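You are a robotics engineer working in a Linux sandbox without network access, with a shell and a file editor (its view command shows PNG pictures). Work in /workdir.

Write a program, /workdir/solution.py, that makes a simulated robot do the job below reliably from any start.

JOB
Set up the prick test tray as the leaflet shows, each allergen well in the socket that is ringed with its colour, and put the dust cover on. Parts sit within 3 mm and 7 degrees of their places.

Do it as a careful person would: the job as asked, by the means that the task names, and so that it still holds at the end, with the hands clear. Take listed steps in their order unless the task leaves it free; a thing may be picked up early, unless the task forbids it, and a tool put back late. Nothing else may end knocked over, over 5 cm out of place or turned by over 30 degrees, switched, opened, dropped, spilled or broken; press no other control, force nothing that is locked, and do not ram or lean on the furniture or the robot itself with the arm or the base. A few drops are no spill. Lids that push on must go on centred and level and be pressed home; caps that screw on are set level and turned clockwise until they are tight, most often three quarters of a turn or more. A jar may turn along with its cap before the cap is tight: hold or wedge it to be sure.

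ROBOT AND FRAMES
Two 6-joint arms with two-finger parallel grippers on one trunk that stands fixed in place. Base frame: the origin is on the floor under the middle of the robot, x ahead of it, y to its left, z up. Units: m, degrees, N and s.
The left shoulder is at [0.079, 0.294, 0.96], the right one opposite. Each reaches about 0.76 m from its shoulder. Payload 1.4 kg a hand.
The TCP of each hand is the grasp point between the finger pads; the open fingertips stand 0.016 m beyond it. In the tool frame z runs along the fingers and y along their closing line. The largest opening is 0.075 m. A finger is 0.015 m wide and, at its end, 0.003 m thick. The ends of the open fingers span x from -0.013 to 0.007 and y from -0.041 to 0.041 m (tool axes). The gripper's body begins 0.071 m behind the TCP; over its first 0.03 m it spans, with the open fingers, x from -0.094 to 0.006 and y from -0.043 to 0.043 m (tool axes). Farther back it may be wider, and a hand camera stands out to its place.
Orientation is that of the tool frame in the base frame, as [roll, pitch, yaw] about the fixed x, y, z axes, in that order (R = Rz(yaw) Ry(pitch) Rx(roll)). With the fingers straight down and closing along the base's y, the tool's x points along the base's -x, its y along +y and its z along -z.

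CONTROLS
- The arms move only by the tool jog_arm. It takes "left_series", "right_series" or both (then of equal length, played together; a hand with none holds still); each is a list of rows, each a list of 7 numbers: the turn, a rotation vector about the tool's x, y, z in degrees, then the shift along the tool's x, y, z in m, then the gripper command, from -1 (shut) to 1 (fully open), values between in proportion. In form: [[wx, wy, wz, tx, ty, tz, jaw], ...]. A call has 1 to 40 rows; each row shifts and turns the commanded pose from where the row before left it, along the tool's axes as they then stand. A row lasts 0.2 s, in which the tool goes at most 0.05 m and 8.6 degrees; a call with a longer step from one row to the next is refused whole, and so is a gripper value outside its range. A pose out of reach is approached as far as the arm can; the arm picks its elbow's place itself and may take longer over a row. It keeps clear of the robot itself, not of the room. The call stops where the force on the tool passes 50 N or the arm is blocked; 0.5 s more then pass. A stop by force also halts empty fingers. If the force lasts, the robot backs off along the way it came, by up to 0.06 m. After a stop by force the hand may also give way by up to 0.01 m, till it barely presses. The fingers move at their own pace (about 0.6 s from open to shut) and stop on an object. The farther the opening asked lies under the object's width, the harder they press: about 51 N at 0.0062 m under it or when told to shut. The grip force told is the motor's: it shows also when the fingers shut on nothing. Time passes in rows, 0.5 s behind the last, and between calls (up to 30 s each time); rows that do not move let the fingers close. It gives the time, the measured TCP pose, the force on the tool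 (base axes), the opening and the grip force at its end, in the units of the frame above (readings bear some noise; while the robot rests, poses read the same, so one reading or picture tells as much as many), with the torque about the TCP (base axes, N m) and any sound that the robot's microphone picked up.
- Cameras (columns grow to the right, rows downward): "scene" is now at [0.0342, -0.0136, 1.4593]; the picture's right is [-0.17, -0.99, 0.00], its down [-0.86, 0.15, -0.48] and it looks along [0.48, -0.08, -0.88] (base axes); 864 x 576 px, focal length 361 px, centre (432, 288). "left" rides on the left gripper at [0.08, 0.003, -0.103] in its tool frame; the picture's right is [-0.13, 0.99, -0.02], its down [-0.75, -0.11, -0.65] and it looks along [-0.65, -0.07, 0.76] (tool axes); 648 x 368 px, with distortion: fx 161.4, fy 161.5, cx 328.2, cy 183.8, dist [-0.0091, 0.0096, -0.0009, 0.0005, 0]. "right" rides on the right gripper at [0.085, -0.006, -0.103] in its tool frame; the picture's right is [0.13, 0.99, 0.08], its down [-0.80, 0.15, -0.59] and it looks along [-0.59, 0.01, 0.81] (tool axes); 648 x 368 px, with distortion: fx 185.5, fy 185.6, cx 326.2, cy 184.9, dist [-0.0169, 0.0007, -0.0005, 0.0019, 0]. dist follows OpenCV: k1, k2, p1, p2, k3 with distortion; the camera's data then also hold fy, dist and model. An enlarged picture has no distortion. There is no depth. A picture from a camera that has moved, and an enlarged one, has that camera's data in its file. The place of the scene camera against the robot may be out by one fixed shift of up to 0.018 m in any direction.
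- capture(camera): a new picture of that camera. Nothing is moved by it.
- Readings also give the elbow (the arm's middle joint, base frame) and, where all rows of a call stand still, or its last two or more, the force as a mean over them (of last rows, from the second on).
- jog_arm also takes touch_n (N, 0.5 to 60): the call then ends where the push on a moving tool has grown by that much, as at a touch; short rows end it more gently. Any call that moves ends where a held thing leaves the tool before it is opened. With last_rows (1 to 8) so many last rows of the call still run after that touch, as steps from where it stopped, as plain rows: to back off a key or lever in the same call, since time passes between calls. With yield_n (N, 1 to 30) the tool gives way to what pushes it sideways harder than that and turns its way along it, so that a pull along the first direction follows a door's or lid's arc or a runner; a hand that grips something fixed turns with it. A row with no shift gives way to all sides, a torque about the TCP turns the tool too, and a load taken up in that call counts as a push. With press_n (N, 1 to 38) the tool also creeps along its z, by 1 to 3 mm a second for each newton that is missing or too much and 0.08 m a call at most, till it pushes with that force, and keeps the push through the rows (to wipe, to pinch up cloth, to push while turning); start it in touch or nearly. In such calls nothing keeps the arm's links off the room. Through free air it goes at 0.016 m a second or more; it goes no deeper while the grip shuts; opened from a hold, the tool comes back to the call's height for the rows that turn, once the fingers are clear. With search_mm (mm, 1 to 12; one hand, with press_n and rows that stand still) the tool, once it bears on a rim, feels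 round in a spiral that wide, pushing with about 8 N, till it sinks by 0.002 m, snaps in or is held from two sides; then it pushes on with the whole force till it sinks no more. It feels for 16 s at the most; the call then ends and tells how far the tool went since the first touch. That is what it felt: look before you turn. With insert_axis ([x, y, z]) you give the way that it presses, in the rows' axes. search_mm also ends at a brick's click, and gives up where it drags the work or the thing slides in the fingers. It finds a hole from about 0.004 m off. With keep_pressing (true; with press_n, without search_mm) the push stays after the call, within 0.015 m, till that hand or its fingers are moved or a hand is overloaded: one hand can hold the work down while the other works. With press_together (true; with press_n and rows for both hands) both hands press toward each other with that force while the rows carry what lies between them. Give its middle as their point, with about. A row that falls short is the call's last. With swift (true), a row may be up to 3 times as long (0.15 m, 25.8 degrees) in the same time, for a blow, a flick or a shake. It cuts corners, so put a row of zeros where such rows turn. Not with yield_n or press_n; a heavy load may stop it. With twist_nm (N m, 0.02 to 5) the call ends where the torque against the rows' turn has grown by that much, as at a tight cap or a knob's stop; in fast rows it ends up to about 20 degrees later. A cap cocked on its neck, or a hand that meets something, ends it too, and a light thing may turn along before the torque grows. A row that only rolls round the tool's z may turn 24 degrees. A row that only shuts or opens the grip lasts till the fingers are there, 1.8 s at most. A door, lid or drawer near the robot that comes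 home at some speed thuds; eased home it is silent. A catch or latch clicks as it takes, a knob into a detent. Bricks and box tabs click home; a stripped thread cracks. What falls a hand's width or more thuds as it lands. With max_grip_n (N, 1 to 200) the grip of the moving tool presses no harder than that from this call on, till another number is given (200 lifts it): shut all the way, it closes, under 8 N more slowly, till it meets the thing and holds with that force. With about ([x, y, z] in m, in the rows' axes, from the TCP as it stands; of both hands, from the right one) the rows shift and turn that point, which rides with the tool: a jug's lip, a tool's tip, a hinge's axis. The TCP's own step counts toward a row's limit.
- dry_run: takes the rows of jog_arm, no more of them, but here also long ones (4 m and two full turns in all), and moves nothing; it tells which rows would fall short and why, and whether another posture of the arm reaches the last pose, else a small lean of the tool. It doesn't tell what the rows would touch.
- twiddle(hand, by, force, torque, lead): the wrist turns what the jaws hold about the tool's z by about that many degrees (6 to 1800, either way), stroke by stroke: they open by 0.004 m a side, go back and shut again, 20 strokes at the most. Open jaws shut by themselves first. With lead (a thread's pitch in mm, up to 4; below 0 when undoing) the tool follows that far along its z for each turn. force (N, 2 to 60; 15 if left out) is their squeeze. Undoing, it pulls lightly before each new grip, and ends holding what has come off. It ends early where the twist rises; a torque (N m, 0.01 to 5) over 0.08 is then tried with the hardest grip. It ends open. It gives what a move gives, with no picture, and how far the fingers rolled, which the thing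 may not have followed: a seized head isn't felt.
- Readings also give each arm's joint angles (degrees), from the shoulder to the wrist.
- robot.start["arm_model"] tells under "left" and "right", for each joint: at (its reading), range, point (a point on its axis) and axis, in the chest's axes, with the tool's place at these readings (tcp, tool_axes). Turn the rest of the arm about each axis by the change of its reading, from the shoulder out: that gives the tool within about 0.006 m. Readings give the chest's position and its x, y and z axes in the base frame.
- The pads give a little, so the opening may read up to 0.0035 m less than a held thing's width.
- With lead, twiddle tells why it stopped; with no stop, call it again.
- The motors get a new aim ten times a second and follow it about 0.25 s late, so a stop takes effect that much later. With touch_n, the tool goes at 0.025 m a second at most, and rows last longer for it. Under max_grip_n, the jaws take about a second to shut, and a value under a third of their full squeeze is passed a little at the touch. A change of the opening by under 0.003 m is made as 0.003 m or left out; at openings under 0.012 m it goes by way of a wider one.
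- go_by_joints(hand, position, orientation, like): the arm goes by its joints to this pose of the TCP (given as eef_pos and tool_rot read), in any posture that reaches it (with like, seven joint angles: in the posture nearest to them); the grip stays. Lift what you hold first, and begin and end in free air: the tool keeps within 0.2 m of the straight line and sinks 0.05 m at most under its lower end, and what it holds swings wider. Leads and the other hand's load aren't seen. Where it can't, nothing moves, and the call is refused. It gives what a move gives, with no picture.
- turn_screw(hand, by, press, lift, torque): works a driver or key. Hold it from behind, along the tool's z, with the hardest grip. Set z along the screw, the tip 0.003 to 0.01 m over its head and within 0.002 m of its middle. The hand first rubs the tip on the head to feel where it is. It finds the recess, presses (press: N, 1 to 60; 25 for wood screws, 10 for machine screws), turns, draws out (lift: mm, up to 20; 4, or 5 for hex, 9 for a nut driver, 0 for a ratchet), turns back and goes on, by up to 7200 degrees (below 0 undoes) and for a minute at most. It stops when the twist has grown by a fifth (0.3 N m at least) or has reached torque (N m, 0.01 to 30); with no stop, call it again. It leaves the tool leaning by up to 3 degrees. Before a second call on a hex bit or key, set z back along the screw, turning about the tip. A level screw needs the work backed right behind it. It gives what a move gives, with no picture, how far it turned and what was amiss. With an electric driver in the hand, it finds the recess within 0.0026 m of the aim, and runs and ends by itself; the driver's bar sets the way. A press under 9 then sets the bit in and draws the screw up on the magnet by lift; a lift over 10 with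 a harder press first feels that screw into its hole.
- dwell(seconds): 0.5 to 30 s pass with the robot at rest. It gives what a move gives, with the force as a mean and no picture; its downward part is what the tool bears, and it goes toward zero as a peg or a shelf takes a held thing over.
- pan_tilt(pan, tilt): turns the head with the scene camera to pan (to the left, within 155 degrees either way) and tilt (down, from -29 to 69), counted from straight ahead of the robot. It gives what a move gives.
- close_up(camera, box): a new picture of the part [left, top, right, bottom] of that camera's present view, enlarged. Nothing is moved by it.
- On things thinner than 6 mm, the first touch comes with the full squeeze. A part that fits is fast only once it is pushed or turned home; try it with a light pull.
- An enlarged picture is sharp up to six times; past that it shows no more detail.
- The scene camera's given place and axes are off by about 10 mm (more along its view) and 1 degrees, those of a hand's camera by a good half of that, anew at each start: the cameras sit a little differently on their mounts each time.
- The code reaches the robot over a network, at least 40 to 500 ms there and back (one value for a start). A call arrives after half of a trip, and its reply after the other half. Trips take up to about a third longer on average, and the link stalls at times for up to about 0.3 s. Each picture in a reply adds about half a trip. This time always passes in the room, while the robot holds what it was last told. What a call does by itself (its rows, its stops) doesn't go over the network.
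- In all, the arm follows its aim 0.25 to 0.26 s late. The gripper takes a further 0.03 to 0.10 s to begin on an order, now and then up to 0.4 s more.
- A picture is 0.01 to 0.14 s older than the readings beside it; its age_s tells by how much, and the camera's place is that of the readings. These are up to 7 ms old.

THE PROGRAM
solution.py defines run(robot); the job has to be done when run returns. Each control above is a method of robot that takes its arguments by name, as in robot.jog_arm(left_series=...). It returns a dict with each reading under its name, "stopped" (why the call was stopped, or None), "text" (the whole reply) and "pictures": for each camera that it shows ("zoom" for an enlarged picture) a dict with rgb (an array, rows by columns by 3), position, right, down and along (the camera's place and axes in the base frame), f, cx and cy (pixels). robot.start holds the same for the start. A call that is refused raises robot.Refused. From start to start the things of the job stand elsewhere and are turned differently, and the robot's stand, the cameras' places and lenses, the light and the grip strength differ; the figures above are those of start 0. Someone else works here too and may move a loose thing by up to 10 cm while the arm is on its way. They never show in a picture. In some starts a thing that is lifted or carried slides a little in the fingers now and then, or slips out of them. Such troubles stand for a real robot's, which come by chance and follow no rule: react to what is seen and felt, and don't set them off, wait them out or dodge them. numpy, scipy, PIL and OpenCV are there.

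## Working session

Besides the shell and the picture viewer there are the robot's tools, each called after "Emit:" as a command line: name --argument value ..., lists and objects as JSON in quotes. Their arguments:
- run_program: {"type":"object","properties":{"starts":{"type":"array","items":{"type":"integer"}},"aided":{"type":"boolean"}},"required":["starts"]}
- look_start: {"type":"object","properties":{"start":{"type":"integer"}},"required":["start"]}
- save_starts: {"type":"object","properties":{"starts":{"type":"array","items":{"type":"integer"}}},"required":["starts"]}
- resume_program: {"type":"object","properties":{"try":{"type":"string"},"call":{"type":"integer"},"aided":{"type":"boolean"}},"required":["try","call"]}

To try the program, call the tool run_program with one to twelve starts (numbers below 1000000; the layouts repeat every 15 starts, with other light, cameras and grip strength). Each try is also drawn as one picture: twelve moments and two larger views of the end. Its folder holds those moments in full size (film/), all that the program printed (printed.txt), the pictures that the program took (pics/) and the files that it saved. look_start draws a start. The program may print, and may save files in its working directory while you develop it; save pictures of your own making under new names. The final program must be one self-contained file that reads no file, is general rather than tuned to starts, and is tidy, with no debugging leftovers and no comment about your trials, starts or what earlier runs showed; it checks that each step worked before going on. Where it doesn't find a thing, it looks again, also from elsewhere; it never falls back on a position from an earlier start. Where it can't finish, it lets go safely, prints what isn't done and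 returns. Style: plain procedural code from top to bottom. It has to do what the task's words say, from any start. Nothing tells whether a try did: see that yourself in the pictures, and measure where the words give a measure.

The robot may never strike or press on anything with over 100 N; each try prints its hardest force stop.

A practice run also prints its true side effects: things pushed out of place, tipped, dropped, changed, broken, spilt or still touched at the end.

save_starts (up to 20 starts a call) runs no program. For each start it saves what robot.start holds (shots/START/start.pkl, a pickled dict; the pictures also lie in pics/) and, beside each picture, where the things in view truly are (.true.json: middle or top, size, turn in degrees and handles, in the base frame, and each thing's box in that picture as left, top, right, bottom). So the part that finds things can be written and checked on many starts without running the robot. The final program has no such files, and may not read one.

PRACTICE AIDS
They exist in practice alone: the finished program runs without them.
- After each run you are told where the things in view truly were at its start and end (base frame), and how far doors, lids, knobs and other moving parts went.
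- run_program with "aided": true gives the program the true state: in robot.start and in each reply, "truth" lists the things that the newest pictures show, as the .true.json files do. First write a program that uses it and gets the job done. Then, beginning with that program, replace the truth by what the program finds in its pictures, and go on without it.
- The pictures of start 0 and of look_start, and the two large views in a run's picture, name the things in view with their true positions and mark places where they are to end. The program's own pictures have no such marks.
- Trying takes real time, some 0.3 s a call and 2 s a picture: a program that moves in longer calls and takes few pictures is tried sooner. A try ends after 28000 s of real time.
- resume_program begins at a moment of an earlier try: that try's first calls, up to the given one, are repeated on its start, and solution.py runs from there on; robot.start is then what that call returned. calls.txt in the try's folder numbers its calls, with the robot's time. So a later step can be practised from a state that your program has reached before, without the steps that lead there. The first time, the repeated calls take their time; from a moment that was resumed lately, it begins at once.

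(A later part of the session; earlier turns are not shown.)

```bash
cd /workdir; ls; ls dev | head -100; wc -l src/*
```

```text
__pycache__
cal
dev
pics
runs
shots
solution.py
src
start0
survey
a1.py
a2.py
a3.py
a4.py
a5.py
a6.py
a7.py
ap.py
b1.py
body.py
build.sh
c1.py
c2.py
c3.py
c4.py
c5.py
c6.py
c7.py
c8.py
e1.py
e2.py
e3.py
e4.py
ed.py
ends.py
exp1.py
exp2.py
exp3.py
exp4.py
exp5.py
f1.py
f2.py
f3.py
fault.py
fl.sh
g1.py
g2.py
g3.py
g4.py
g5.py
hooks.py
j1.py
j2.py
j3.py
k1.py
kin.py
lib.py
mock.py
oor.py
pl.py
plan.py
probe_body.py
q.py
rp.py
s1.py
s2.py
s3.py
s4.py
s5.py
s6.py
sheet.py
show.py
src_016
src_018
src_019
src_021
src_023
src_024
src_025
st.py
t1.py
t2.py
t3.py
t4.py
t5.py
t6.py
t7.py
t8.py
t9.py
teal.py
v0.py
w1.py
w2.py
w3.py
w4.py
w5.py
w6.py
w7.py
   78 src/10_base.py
  143 src/20_shapes.py
  162 src/30_vision.py
   58 src/40_kinematics.py
   81 src/42_room.py
  137 src/44_motion.py
  293 src/50_survey.py
  173 src/60_calibrate.py
  200 src/70_plan.py
  135 src/75_sight.py
  158 src/80_handle.py
   80 src/85_find.py
  107 src/90_run.py
 1805 total
```

```bash
cd /workdir/dev; cat fl.sh; cat ends.py; cat build.sh; ls /workdir/tries 2>/dev/null | tail -12
```

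```text
# fl.sh RUN from to : brief log
awk -v a=$2 -v b=$3 '$1>=a && $1<=b' /workdir/runs/$1/log.txt | grep -v "approach\|lift\|set_aim\|follow\|drift\|lower" | sed 's/  */ /g; s/applicator/app/g; s/\[ /[/g' | cut -c1-${4:-150}
# ends.py RUNPREFIX : the tray in the last overview of each try
from rp import *
ims=[]
for d in sorted(glob.glob('/workdir/runs/%s_start*'%sys.argv[1]),key=lambda d:int(d.split('start')[1])):
    R=Run(os.path.basename(d));n=[n for n in R.file if R.calls[n-1][1].get('camera')!='scene'][-1]
    ims.append(label(np.ascontiguousarray(cv2.resize(R.rgb(R.file[n]),(648,368))[::-1,::-1,::-1]),d.split('start')[1]))
sheet(ims,'/tmp/a.png',3,480)
cd /workdir; if [ "$1" = final ]; then cat src/*.py > solution.py; else cat src/*.py dev/hooks.py "$@" > solution.py; fi; python3 -m py_compile solution.py && wc -l solution.py
```

```bash
cd /workdir/dev; cat ../runs/025_start85/printed.txt | cut -c1-200; wc -l ../runs/025_start85/log.txt; python3 ends.py 025
```

```text
['blue well: the hand was stopped: out of reach', 'blue well: it found no way there; nothing moved', 'blue well: the hand was stopped: out of reach', 'blue well: it found no way there; nothing moved',
335 ../runs/025_start85/log.txt
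```

```bash
cd /workdir; cat src/44_motion.py src/90_run.py
```

```text
# ---------------------------------------------------------------- moving an arm

FULL_GAP = 0.075
# Expected size of each error of an arm: joint zeros, sag per N m, play, the camera's turn and shift, the hand's shift.
ERROR_SIZES = np.r_[np.radians([0.7, 1, 1, 4, 3, 3]), np.radians([0, 0.1, 0.15, 0.7, 0.7, 0.7]),
                    np.radians([0.2] * 6), np.radians([0.6] * 3), [5.5 * MM] * 3, [12 * MM] * 3]
PLAY_TRAVEL = np.radians(0.3)
# The hand's shift fades toward full stretch, where it would take more than this angle at a joint.
SHIFT_ANGLE = np.radians(9)


def make_arm(start, side):
    arm = dict(side=side, base=SHOULDER * (1, SIDES[side], 1) + start["chest position"], jaw=1.0, held=None,
               errors=np.zeros(len(ERROR_SIZES)), play=np.zeros(6), lag=np.zeros(6), drift=np.eye(4),
               parked=False, balance=1.0, tried=[])
    take_readings(arm, start)
    mount = inv(arm["read"]) @ camera_pose(start["pictures"][side])
    return dict(arm, aim=arm["read"], mount=mount, eye=mount)


def take_readings(arm, reply):
    side = arm["side"]
    rot = Rotation.from_euler("xyz", reply[side + "_tool_rot"], degrees=True).as_matrix()
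    arm["read"], arm["gap"] = pose(rot, reply[side + "_eef_pos"]), reply[side + "_finger_gap"]
    arm["joints"], arm["posture"] = joints_for(arm, arm["read"]), list(reply[side + "_joint angles"])


def gravity_loads(arm, joints):
    """Roughly the torque with which the arm's own weight turns each joint."""
    frames = link_frames(arm, joints)
    ends = [t[..., :3, 3] for t in frames]
    weights = [(12, (ends[0] + ends[1]) / 2), (8, (ends[1] + ends[2]) / 2), (4.5, ends[3]), (3.5, ends[4]),
               (6, ends[5] + frames[5][..., :3, :3] @ (-0.035, 0, -0.1))]
    loads = np.zeros_like(joints)
    for k in range(1, 6):
        torque = sum(np.cross(middle - ends[k - 1], -weight * UP) for weight, middle in weights[k - 1:])
        loads[..., k] = (torque * frames[k][..., :3, CHAIN[k][0]]).sum(-1)
    return loads


def camera_at(arm, joints, loads, play, errors):
    """Where the hand's camera truly is when the motors read these joint angles."""
    bent = joints + errors[:6] + errors[6:12] * loads + errors[12:18] * play
    further = joints_for(arm, shift(*errors[24:]) @ link_frames(arm, bent)[-1]) - bent
    further /= np.maximum(np.abs(further).max(-1, keepdims=True) / SHIFT_ANGLE, 1)
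    return link_frames(arm, bent + further)[-1] @ nudged(arm["mount"], errors[18:24])


def true_tool(arm, joints=None):
    """Where the fingers truly are at these readings, or now."""
    joints = arm["joints"] if joints is None else joints
    return camera_at(arm, joints, gravity_loads(arm, joints), arm["play"], arm["errors"]) @ inv(arm["eye"])


def reading_for(arm, tool, rounds=8):
    """The pose that the motors read when the fingers truly have this one."""
    read = tool
    for _ in range(rounds):
        joints = joints_for(arm, read)
        read = tool @ np.linalg.inv(true_tool(arm, joints)) @ link_frames(arm, joints)[-1]
    return read


def landing(cell, part, place):
    """Where the part first touches something when it falls from this pose."""
    lacking = lacking_height(height_map(cell, known_parts(cell, part)), apply(place, surface_points(part)))
    return shift(0, 0, min(lacking[0], 0)) @ place


def drive(cell, arm, aims, step=0.035, **options):
    """Leads the commanded pose through the aims, and checks that nothing stopped the hand or left it."""
    rows = []
    for aim in within_reach(arm, aims):
        way = offset(arm["aim"], aim)
        count = int(max(np.linalg.norm(way[3:]) / step, np.degrees(np.linalg.norm(way[:3])) / 7.5)) + 1
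        line = [nudged(arm["aim"], way * k / count) for k in range(count + 1)]
        moves = [inv(a) @ b for a, b in zip(line, line[1:])]
        rows += [[float(v) for v in (*np.degrees(turn_vec(m)), *m[:3, 3], arm["jaw"])] for m in moves]
        turned = joints_for(arm, aim) - joints_for(arm, arm["aim"])
        arm.update(aim=aim, play=np.clip(arm["play"] - turned / PLAY_TRAVEL, -1, 1), parked=False)
    for first in range(0, len(rows), 40):
        reply = cell["robot"].jog_arm(**{arm["side"] + "_series": rows[first:first + 40]}, **options)
        take_readings(arm, reply)
        dropped = arm["held"] and (arm["gap"] < arm["width"] / 2 or "left the tool" in str(reply["stopped"]))
        stopped = "out of reach" if "out of reach" in reply["text"] else reply["stopped"]
        if dropped or stopped or "press_n" in options:
            arm.update(aim=arm["read"], lag=np.zeros(6))
        if dropped:
            arm["held"].update(pose=landing(cell, arm["held"], true_tool(arm) @ arm["hold"]), doubtful=True)
            arm["held"] = None
            raise Mishap("it slipped out of the fingers")
        if stopped and "press_n" not in options:
            raise Mishap(f"the hand was stopped: {stopped}")
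    return reply


def set_aim(cell, arm, aim):
    """Commands a pose nearby outright, wherever the commanded pose may have got to."""
    angles = Rotation.from_matrix(aim[:3, :3]).as_euler("xyz", degrees=True)
    take_readings(arm, cell["robot"].go_by_joints(hand=arm["side"], position=aim[:3, 3].tolist(),
                                                  orientation=angles.tolist(), like=arm["posture"]))
    arm["aim"] = aim


def set_gap(cell, arm, gap, **options):
    arm["jaw"] = float(np.clip(2 * gap / FULL_GAP - 1, -1, 1))
    drive(cell, arm, [arm["aim"]] * 2, **options)


def carried_points(arm):
    pts = hand_points(arm, arm["gap"])
    return np.vstack([pts, apply(arm["hold"], surface_points(arm["held"]))]) if arm["held"] else pts


def travel(cell, arm, goal, heights):
    """Takes the hand straight up, over everything on the way, and to rest above the goal."""
    arm.update(aim=arm["read"], lag=np.zeros(6), drift=np.eye(4))
    end = joints_for(arm, reading_for(arm, goal))
    count = int(np.abs(np.degrees(end - arm["joints"]) / (1, 1.5, 2, 3, 3, 3)).max()) + 2
    joints = np.linspace(arm["joints"], end, count)
    tools, reads = true_tool(arm, joints), link_frames(arm, joints)[-1]
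    lacking = lacking_height(heights, swept(tools, carried_points(arm)))
    level = reads[:, 2, 3] + np.clip(np.minimum(lacking[:, -2], lacking[:, -4] + 0.05), 0, 0.2)
    reads[:, 2, 3] = np.minimum(np.maximum.accumulate(level), np.maximum.accumulate(level[::-1])[::-1])
    drive(cell, arm, [reads[0], *reads[::3], reads[-1]])


def park(cell, arm):
    """Puts the hand out of the other arm's way and out of the scene camera's view."""
    place = tool_pose(0, 0, (0.27, 0.42 * SIDES[arm["side"]], 1.0))
    if not arm["parked"]:
        if "mat" in cell:
            travel(cell, arm, place, height_map(cell, [], 0.11))
        set_aim(cell, arm, place)
        arm["parked"] = True


# ---------------------------------------------------------------- the job

def name_of(part):
    return f"{part['colour']} well" if part["kind"] == "well" else part["kind"]


def attempt(cell, action, *arguments):
    """Runs the action and gives its result. If it goes wrong, tells why and gives None."""
    try:
        return action(cell, *arguments)
    except (Mishap, cell["robot"].Refused) as trouble:
        print(f"{cell['doing']}: {trouble}")
        return None


def advance(cell, part):
    """Brings the part one move nearer to its seat. Gives whether there is a further move to try."""
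    if cell["tray"]["doubtful"]:
        overview(cell, 0.08)
    arm = holder(cell)
    if arm:
        move = plan_move(cell, part) or plan_set_down(cell, arm)
    elif (part["pose"] is None or part["doubtful"]) and (not find(cell, part) or part["seated"]):
        move = None
    else:
        move = plan_move(cell, part) or plan_move(cell, part, TIGHT_OPENING) or plan_pick_up(cell, part)
        part["doubtful"] = True
        if move:
            take(cell, part, move)
    if move and "target" in move:
        put(cell, part, move)
    return bool(move) and not part["seated"]


def rise(cell):
    for arm in cell["arms"].values():
        if not arm["parked"]:
            set_aim(cell, arm, shift(0, 0, 0.008) @ arm["read"])
            lift(cell, arm, 0.04)


def empty_hand(cell, arm):
    """Puts what the hand holds on a free place of the mat, or else straight down."""
    move = plan_set_down(cell, arm)
    if move:
        attempt(cell, hover_over, arm, move["target"] @ inv(arm["hold"]), 0.04)
    if arm["held"]:
        attempt(cell, touch_down, arm, landing(cell, arm["held"], true_tool(arm) @ arm["hold"]))
    if arm["held"]:
        let_go(cell, arm, true_tool(arm) @ arm["hold"])


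def seat_part(cell, part):
    cell["doing"] = name_of(part)
    for _ in range(8):
        more = attempt(cell, advance, part)
        if more is None:
            attempt(cell, rise)
        elif not more:
            break
    if holder(cell):
        attempt(cell, empty_hand, holder(cell))


def do_step(cell, parts):
    """Seats the parts of one step of the leaflet. Gives whether a look from above then shows them all in place."""
    for _ in range(3):
        for part in parts:
            if not part["seated"]:
                seat_part(cell, part)
        attempt(cell, survey, parts)
        if all(part["seated"] for part in parts):
            return True
    return False


def get_ready(cell):
    """Measures the robot and finds the kit. Gives the leaflet's steps, each with its parts."""
    for arm in cell["arms"].values():
        park(cell, arm)
    find_tray(cell)
    calibrate(cell)
    wells = [make_part("well", cell["scale"], None, colour) for colour in cell["tray"]["colour"]]
    plate, *applicators, cover = (make_part(kind, cell["scale"], None)
                                  for kind in ["plate"] + ["applicator"] * 5 + ["cover"])
    cell["parts"] = [*wells, plate, *applicators, cover]
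    survey(cell)
    if plate["pose"] is not None:
        cell["obstacles"] = [make_part("spacers", cell["scale"], plate["pose"])]
    return {"back row": wells[:5], "front row": wells[5:], "guide plate": [plate], "applicators": applicators,
            "dust cover": [cover]}


def run(robot):
    cell = dict(robot=robot, lenses=robot.start["pictures"], arms={side: make_arm(robot.start, side) for side in SIDES},
                parts=[], obstacles=[], leaflet=180, chance=np.random.default_rng(0), doing="getting ready")
    steps = attempt(cell, get_ready) or attempt(cell, get_ready)
    left = list(steps or ["the whole job"])
    while steps and left and do_step(cell, steps[left[0]]):
        left.pop(0)
    for arm in cell["arms"].values():
        attempt(cell, park, arm)
    if steps and left:
        print("Not seated:", ", ".join(name_of(part) for part in steps[left[0]] if not part["seated"]))
    print("Not done: " + ", ".join(left) if left else "The tray is set up and covered.")
```

View /tmp/a.png

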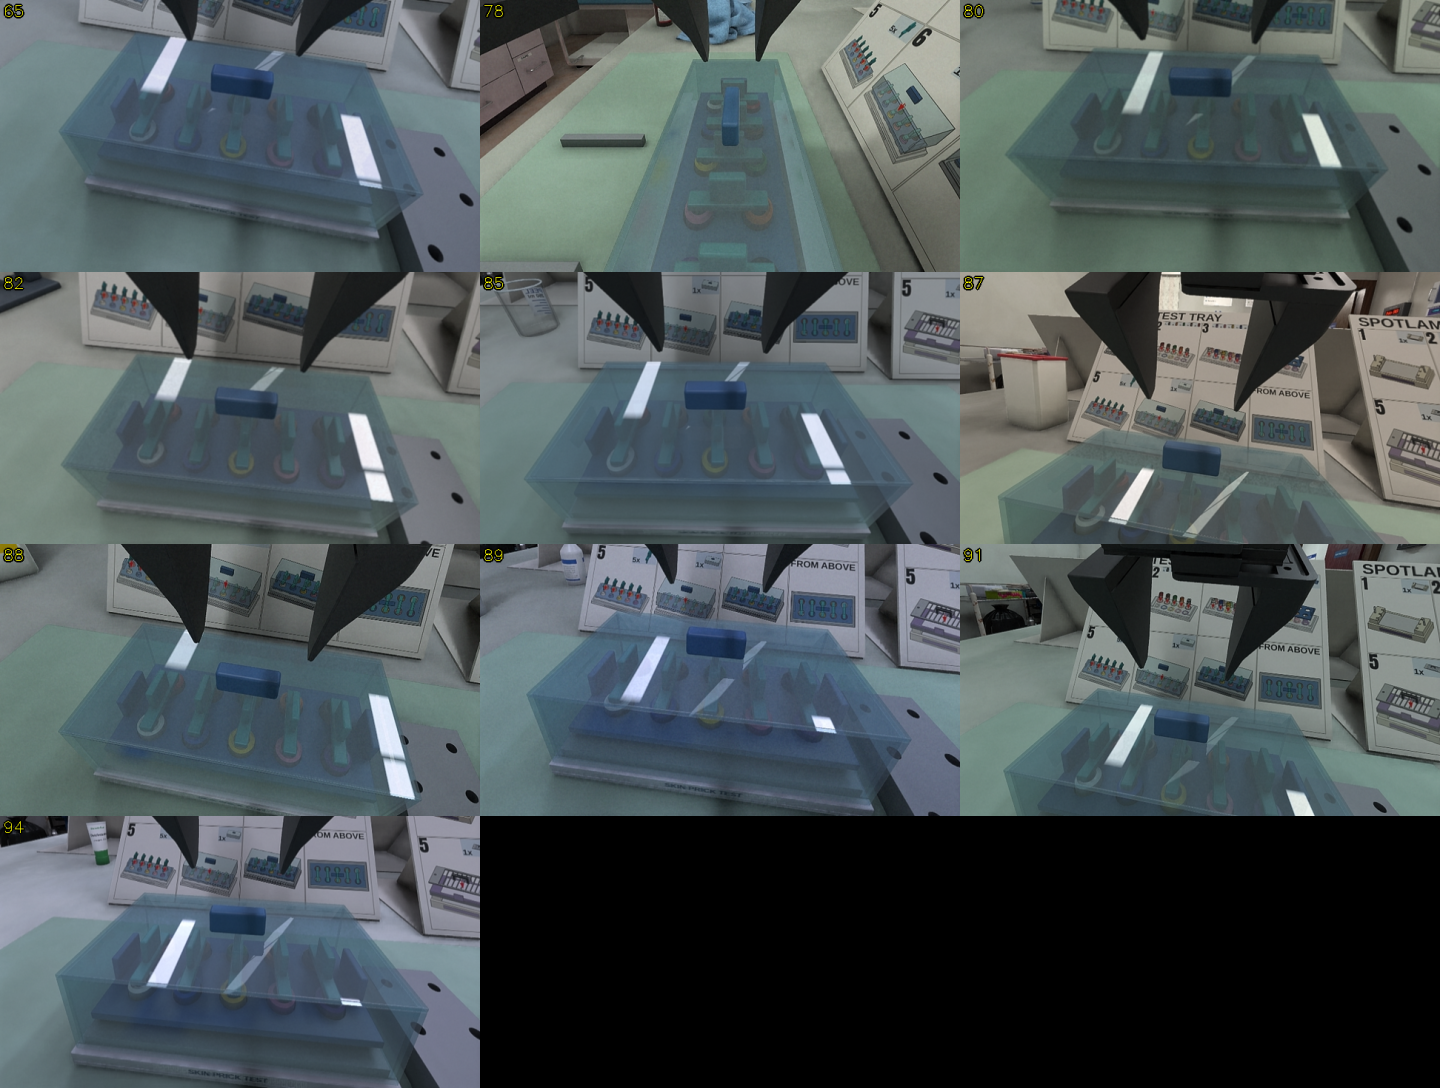

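```bash
cd /workdir/dev; cat ../runs/025_start85/printed.txt | fold -w 200; grep -n "blue" ../runs/025_start85/log.txt | cut -c1-170 | head -60
```

```text
['blue well: the hand was stopped: out of reach', 'blue well: it found no way there; nothing moved', 'blue well: the hand was stopped: out of reach', 'blue well: it found no way there; nothing moved',
 'blue well: the hand was stopped: out of reach', 'blue well: it found no way there; nothing moved', 'blue well: the hand was stopped: out of reach', 'blue well: it found no way there; nothing moved']
 calls 456 real 1404 cpu 92 MB 260
4:  58 survey 26.43 [('red', '[503.  14. 772.]t0'), ('brow', '[434. 215. 772.]t0'), ('gree', '[484. 189. 772.]t0'), ('oran', '[266. 266. 755.]t90'), ('blac', '[380. 128. 
120: 197 == blue left -60/-20>-131/-20 w19 c0.8  0.16 t=464
122: 199 PRINT blue well: the hand was stopped: out of reach
124: 200 PRINT blue well: it found no way there; nothing moved
126: 201 PRINT blue well: the hand was stopped: out of reach
128: 202 PRINT blue well: it found no way there; nothing moved
130: 203 PRINT blue well: the hand was stopped: out of reach
132: 204 PRINT blue well: it found no way there; nothing moved
134: 205 PRINT blue well: the hand was stopped: out of reach
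136: 206 PRINT blue well: it found no way there; nothing moved
138: 207 PRINT blue well: the hand was stopped: out of reach
140: 208 PRINT blue well: it found no way there; nothing moved
143: 211 == blue left -60/-19>-131/-20 w19 c0.8  0.15 t=486
211: 299 survey 1.28 [('red', '[438.  53. 778.]t1'), ('brow', '[442.  18. 778.]t1'), ('gree', '[445. -17. 778.]t1'), ('oran', '[448. -51. 778.]t1'), ('blac', '[452. -86. 
230: 325 survey 1.41 [('red', '[438.  52. 778.]t1'), ('brow', '[442.  18. 778.]t1'), ('gree', '[445. -17. 778.]t1'), ('oran', '[448. -52. 778.]t1'), ('blac', '[452. -86. 
315: 428 survey 1.48 [('red', '[438.  52. 778.]t1'), ('brow', '[442.  18. 778.]t1'), ('gree', '[445. -17. 778.]t1'), ('oran', '[448. -51. 778.]t1'), ('blac', '[452. -86. 
334: 456 survey 1.42 [('red', '[438.  52. 778.]t1'), ('brow', '[442.  18. 778.]t1'), ('gree', '[445. -17. 778.]t1'), ('oran', '[448. -52. 778.]t1'), ('blac', '[452. -86. 
```

```bash
cd /workdir/dev; sed -n 116,150p ../runs/025_start85/log.txt | cut -c1-200; tail -3 ../runs/025_start85/log.txt | cut -c1-150; sed -n 195,214p ../runs/025_start85/calls.txt | cut -c1-260; cat hooks.py | tail -40
```

```text
 194   hold well=0.76 dhold [ 0.1  0.  -0.1 -0.2 -0.1  0.1] tray=0.84 drift [-1.8 -1.7 -0.9  0. ] miss [-0.5  1.   1.6  0.5  0.2 -0.3]
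 196   lift [ 0.7 -0.7 39.5 -0.   0.3 -0.1] gap 27.90
 197 tray=0.86 drift [-0.7 -1.9 -0.8 -0.1]
 197   seated tray=0.86 well=0.82 [ 0.2  0.3  0.1 -0.6 -1.   0. ]
 197 == blue left -60/-20>-131/-20 w19 c0.8  0.16 t=464
 199 SOUND left hand out of reach, approached as far as the arm can: row 13 (row 13: joint 4 at its end (1 is at the shoulder); short by 0.009 m and 0.0 degrees)
 199 PRINT blue well: the hand was stopped: out of reach
 200 REFUSED go_by_joints it found no way there; nothing moved
 200 PRINT blue well: it found no way there; nothing moved
 201 SOUND left hand out of reach, approached as far as the arm can: row 1 (row 1: joint 4 at its end (1 is at the shoulder); short by 0.01 m and 0.0 degrees)
 201 PRINT blue well: the hand was stopped: out of reach
 202 REFUSED go_by_joints it found no way there; nothing moved
 202 PRINT blue well: it found no way there; nothing moved
 203 SOUND left hand out of reach, approached as far as the arm can: row 1 (row 1: joint 4 at its end (1 is at the shoulder); short by 0.006 m and 0.0 degrees)
 203 PRINT blue well: the hand was stopped: out of reach
 204 REFUSED go_by_joints it found no way there; nothing moved
 204 PRINT blue well: it found no way there; nothing moved
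 205 SOUND left hand out of reach, approached as far as the arm can: row 1 (row 1: joint 4 at its end (1 is at the shoulder); short by 0.005 m and 0.0 degrees)
 205 PRINT blue well: the hand was stopped: out of reach
 206 REFUSED go_by_joints it found no way there; nothing moved
 206 PRINT blue well: it found no way there; nothing moved
 207 SOUND left hand out of reach, approached as far as the arm can: row 1 (row 1: joint 4 at its end (1 is at the shoulder); short by 0.013 m and 0.0 degrees)
 207 PRINT blue well: the hand was stopped: out of reach
 208 REFUSED go_by_joints it found no way there; nothing moved
 208 PRINT blue well: it found no way there; nothing moved
 210   approach x1 [-0.4  0.4  5.7 -0.4 -0.5  0. ] F [-0.2 -0.4 -0.7]
 211   INSPECT well=0.82 [ 0.  -1.9  3.4 -1.   0.2 -6.2] left [191.5   5.2 767. ] t0 
 211 == blue left -60/-19>-131/-20 w19 c0.8  0.15 t=486
 214   approach x1 [-1.1  0.6  0.5  0.4 -0.2 -0.2] F [-0.8  0.5  0. ]
 215   resting well=0.80 [-1.1 -1.5  0.7 -0.2  0.3 10.5]
 216   approach x1 [ 0.6 -0.9 -0.2 -0.2 -0.  -0.1] F [ 0.5 -0.6  0.3]
 217   grip 18.50 F [ 0.1 -1.6  0.4]
 218   lift [ 0.2  0.6 39.9  0.2  0.1 -0.1] gap 18.50
 220   approach x1 [ 0.3  0.5  6.8 -0.1 -0.4 -0.1] F [ 1.3 -2.3 -0.5]
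 221   hold well=0.82 dhold [ 0.9  0.2 -0.1 -0.1 -0.  -0. ] tray=0.85 drift [ 0.7 -2.   0.9 -0.2]
 456 follow tray=0.57 [-0. -0.  0.]
 456 survey 1.42 [('red', '[438.  52. 778.]t1'), ('brow', '[442.  18. 778.]t1'), ('gree', '[445. -17. 778.]t1'), ('oran', '[448. -52. 778.]t1'), ('bla
 456 PRINT The tray is set up and covered.
195 462.9 s jog_arm
196 464.9 s jog_arm
197 465.1 s close_up
198 467.0 s jog_arm
199 470.5 s jog_arm
200 472.7 s jog_arm
201 474.9 s jog_arm
202 477.1 s jog_arm
203 479.4 s jog_arm
204 483.4 s jog_arm
205 486.6 s jog_arm
206 487.0 s close_up
207 492.4 s jog_arm
208 495.5 s jog_arm
209 499.5 s jog_arm
210 499.8 s close_up
211 503.8 s jog_arm
212 505.6 s jog_arm
213 507.6 s jog_arm
214 513.3 s jog_arm
_wrap('calibrate', after=lambda r, c, cell: _note('cal scale', cell['scale'], cell['tray']['pose'][:3, 3] * 1000, list(cell['tray']['colour']) == list(WELL_COLOURS), [(a['mount'] - a['eye'])[:3, 3] * 1000 for a in cell['arms'].values()]))
_wrap('survey', snap=True, before=lambda cell, *a, **k: [p['pose'] for p in cell['parts']], after=lambda r, c, cell, *a, **k: _note('survey', _L['dt'], [(_nm(p)[:4], None if p['pose'] is None else str((p['pose'][:3, 3] * 1000).round()) + 't%d' % round(tilt_of(p['pose']))) for p, o in zip(cell['parts'], c) if p['pose'] is not o or o is None]))
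def _mv(m): return 'NOPLAN' if m is None else '%s %s>%s w%d c%.1f %s' % (m['arm']['side'], 'held' if m.get('source') is None else _tp(m['source'] @ m['grasp']['tool']), _tp(m['target'] @ m['grasp']['tool']), m['grasp']['width'] * 1000, m['grasp']['cost'], '' if m['final'] else 'stopover t%d' % round(tilt_of(m['target'])))
def _clock(): return [r['clock'] for n, k, r in _L['calls'] if r and 'clock' in r][-1]
def _truth(p, t):
    nm = dict(well='well', plate='plate', applicator='applicator', cover='cover')[p['kind']]
    for n, k, r in _L['calls'][::-1][:1]:
        c = [x for x in (r or {}).get('truth') or [] if nm in x['name'] and 'centre' in x]
        if c:
            x = min(c, key=lambda x: np.linalg.norm(x['centre'] - t[:3, 3])); return 'TRUE %s t%s' % ((np.array(x['centre']) * 1000).round(), x.get('tilt'))
    return ''
_wrap('plan_move', snap=True, after=lambda m, c, cell, p, *a, **k: _note('==', _nm(p), _mv(m), _L['dt'], 't=%d' % _clock()))
_wrap('plan_pick_up', snap=True, after=lambda m, c, cell, p: _note('== PICKUP', m and (m['arm']['side'], _tp(m['source'] @ m['grasp']['tool']), m['grasp']['width'])))
_wrap('plan_set_down', snap=True, after=lambda m, c, cell, arm: _note('== SETDOWN', _mv(m), _L['dt']))
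_wrap('candidates', after=lambda r, c, cell, view, kind, area: len(_L['calls']) > 70 and _note('  candidates', kind, len(r), _L['dt']))
_wrap('approach', before=lambda *a, **k: _L['n'], after=lambda r, n, cell, arm, tool, *a, **k: _note('  approach x%d' % (_L['n'] - n), _o(tool, true_tool(arm)), 'F', _F(arm)))
_wrap('lower', after=lambda r, n, cell, arm, tool, *a, **k: _note('  lower', _o(tool, true_tool(arm)), 'F', _F(arm)))
_wrap('lift', before=lambda cell, arm, *a, **k: true_tool(arm), after=lambda r, t, cell, arm, *a, **k: _note('  lift', _o(t, true_tool(arm)), 'gap', arm['gap'] * 1000))
_wrap('set_aim', before=lambda cell, arm, aim: (arm['read'], _clock() if _L['n'] else 0), after=lambda r, c, cell, arm, aim: aim[2, 3] != 1.0 and _note('  set_aim', _o(c[0], aim), '->', _o(c[0], arm['read']), _F(arm), _clock() - c[1]))
_wrap('set_gap', after=lambda r, n, cell, arm, gap, **k: gap == 0 and _note('  grip', arm['gap'] * 1000, 'F', _F(arm)))
_wrap('sight_resting', snap=True, before=_clear, after=lambda r, c, cell, arm, part, place, askew=False: _note('  INSPECT' if askew else '  resting', _sc(), None if r is None else _o(place, r), *([] if not askew else [arm['side'], (place if r is None else r)[:3, 3] * 1000, 't%d' % tilt_of(place if r is None else r), _truth(part, place if r is None else r)])))

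_wrap('sight_hold', snap=True, before=lambda cell, arm, *a: (_S.clear(), arm['hold'])[1], after=lambda r, h, cell, arm, target, *a: _note('  hold', _sc(), 'dhold', _o(h, arm['hold'])))
def _add(*a): _note(*a); l = _L['lines'].pop(); _L['lines'][-1] += l[4:]
_wrap('tray_drift', before=_clear, after=lambda r, c, cell, arm, view, part, place: (_add if arm['held'] else _note)(_sc(), 'drift', _o(place, r @ place)[[0, 1, 2, 5]]))
_wrap('miss_of', after=lambda r, c, cell, arm, view, seat: _add('miss', _o(arm['drift'] @ seat, true_tool(arm) @ arm['hold'])))
_wrap('move_of', before=_clear, after=lambda r, c, v, p, l: _note('follow', _sc(), _o(p['pose'], r @ p['pose'])[[0, 1, 5]]))
_wrap('sight_seated', snap=True, before=_clear, after=lambda r, c, cell, arm, part, target, *a: _note('  seated' if r else '  NOT SEATED', _sc(), _o(target, part['pose'])))
_wrap('feel_for_seat', before=lambda cell, arm, *a: (true_tool(arm), [r['clock'] for n, k, r in _L['calls'] if r and 'clock' in r][-1]), after=lambda r, c, cell, arm, *a: _note('  FEEL', _o(c[0], true_tool(arm)), _F(arm), 't', _L['calls'][-1][2]['clock'] - c[1], ''))
_print = print
def print(*a): _note('PRINT', *a)
_wrap('inspect', snap=True); _wrap('take', snap=True); _wrap('put', snap=True); _wrap('find', snap=True); _wrap('overview', snap=True)
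_wrap('seat_part', after=lambda *a: _dump())
_run = run
def run(robot):
    t = time.time(); _L['start'] = _strip(robot.start)
    try: _run(_Proxy(robot))
    except Exception: _note(traceback.format_exc()); _print(traceback.format_exc()[-200:])
    _dump()
    _print([l[11:60] for l in _L['lines'] if 'PRINT' in l][:8], 'calls', _L['n'], 'real', round(time.time() - t), 'cpu', round(time.process_time()), 'MB', __import__('resource').getrusage(0).ru_maxrss >> 10)
```

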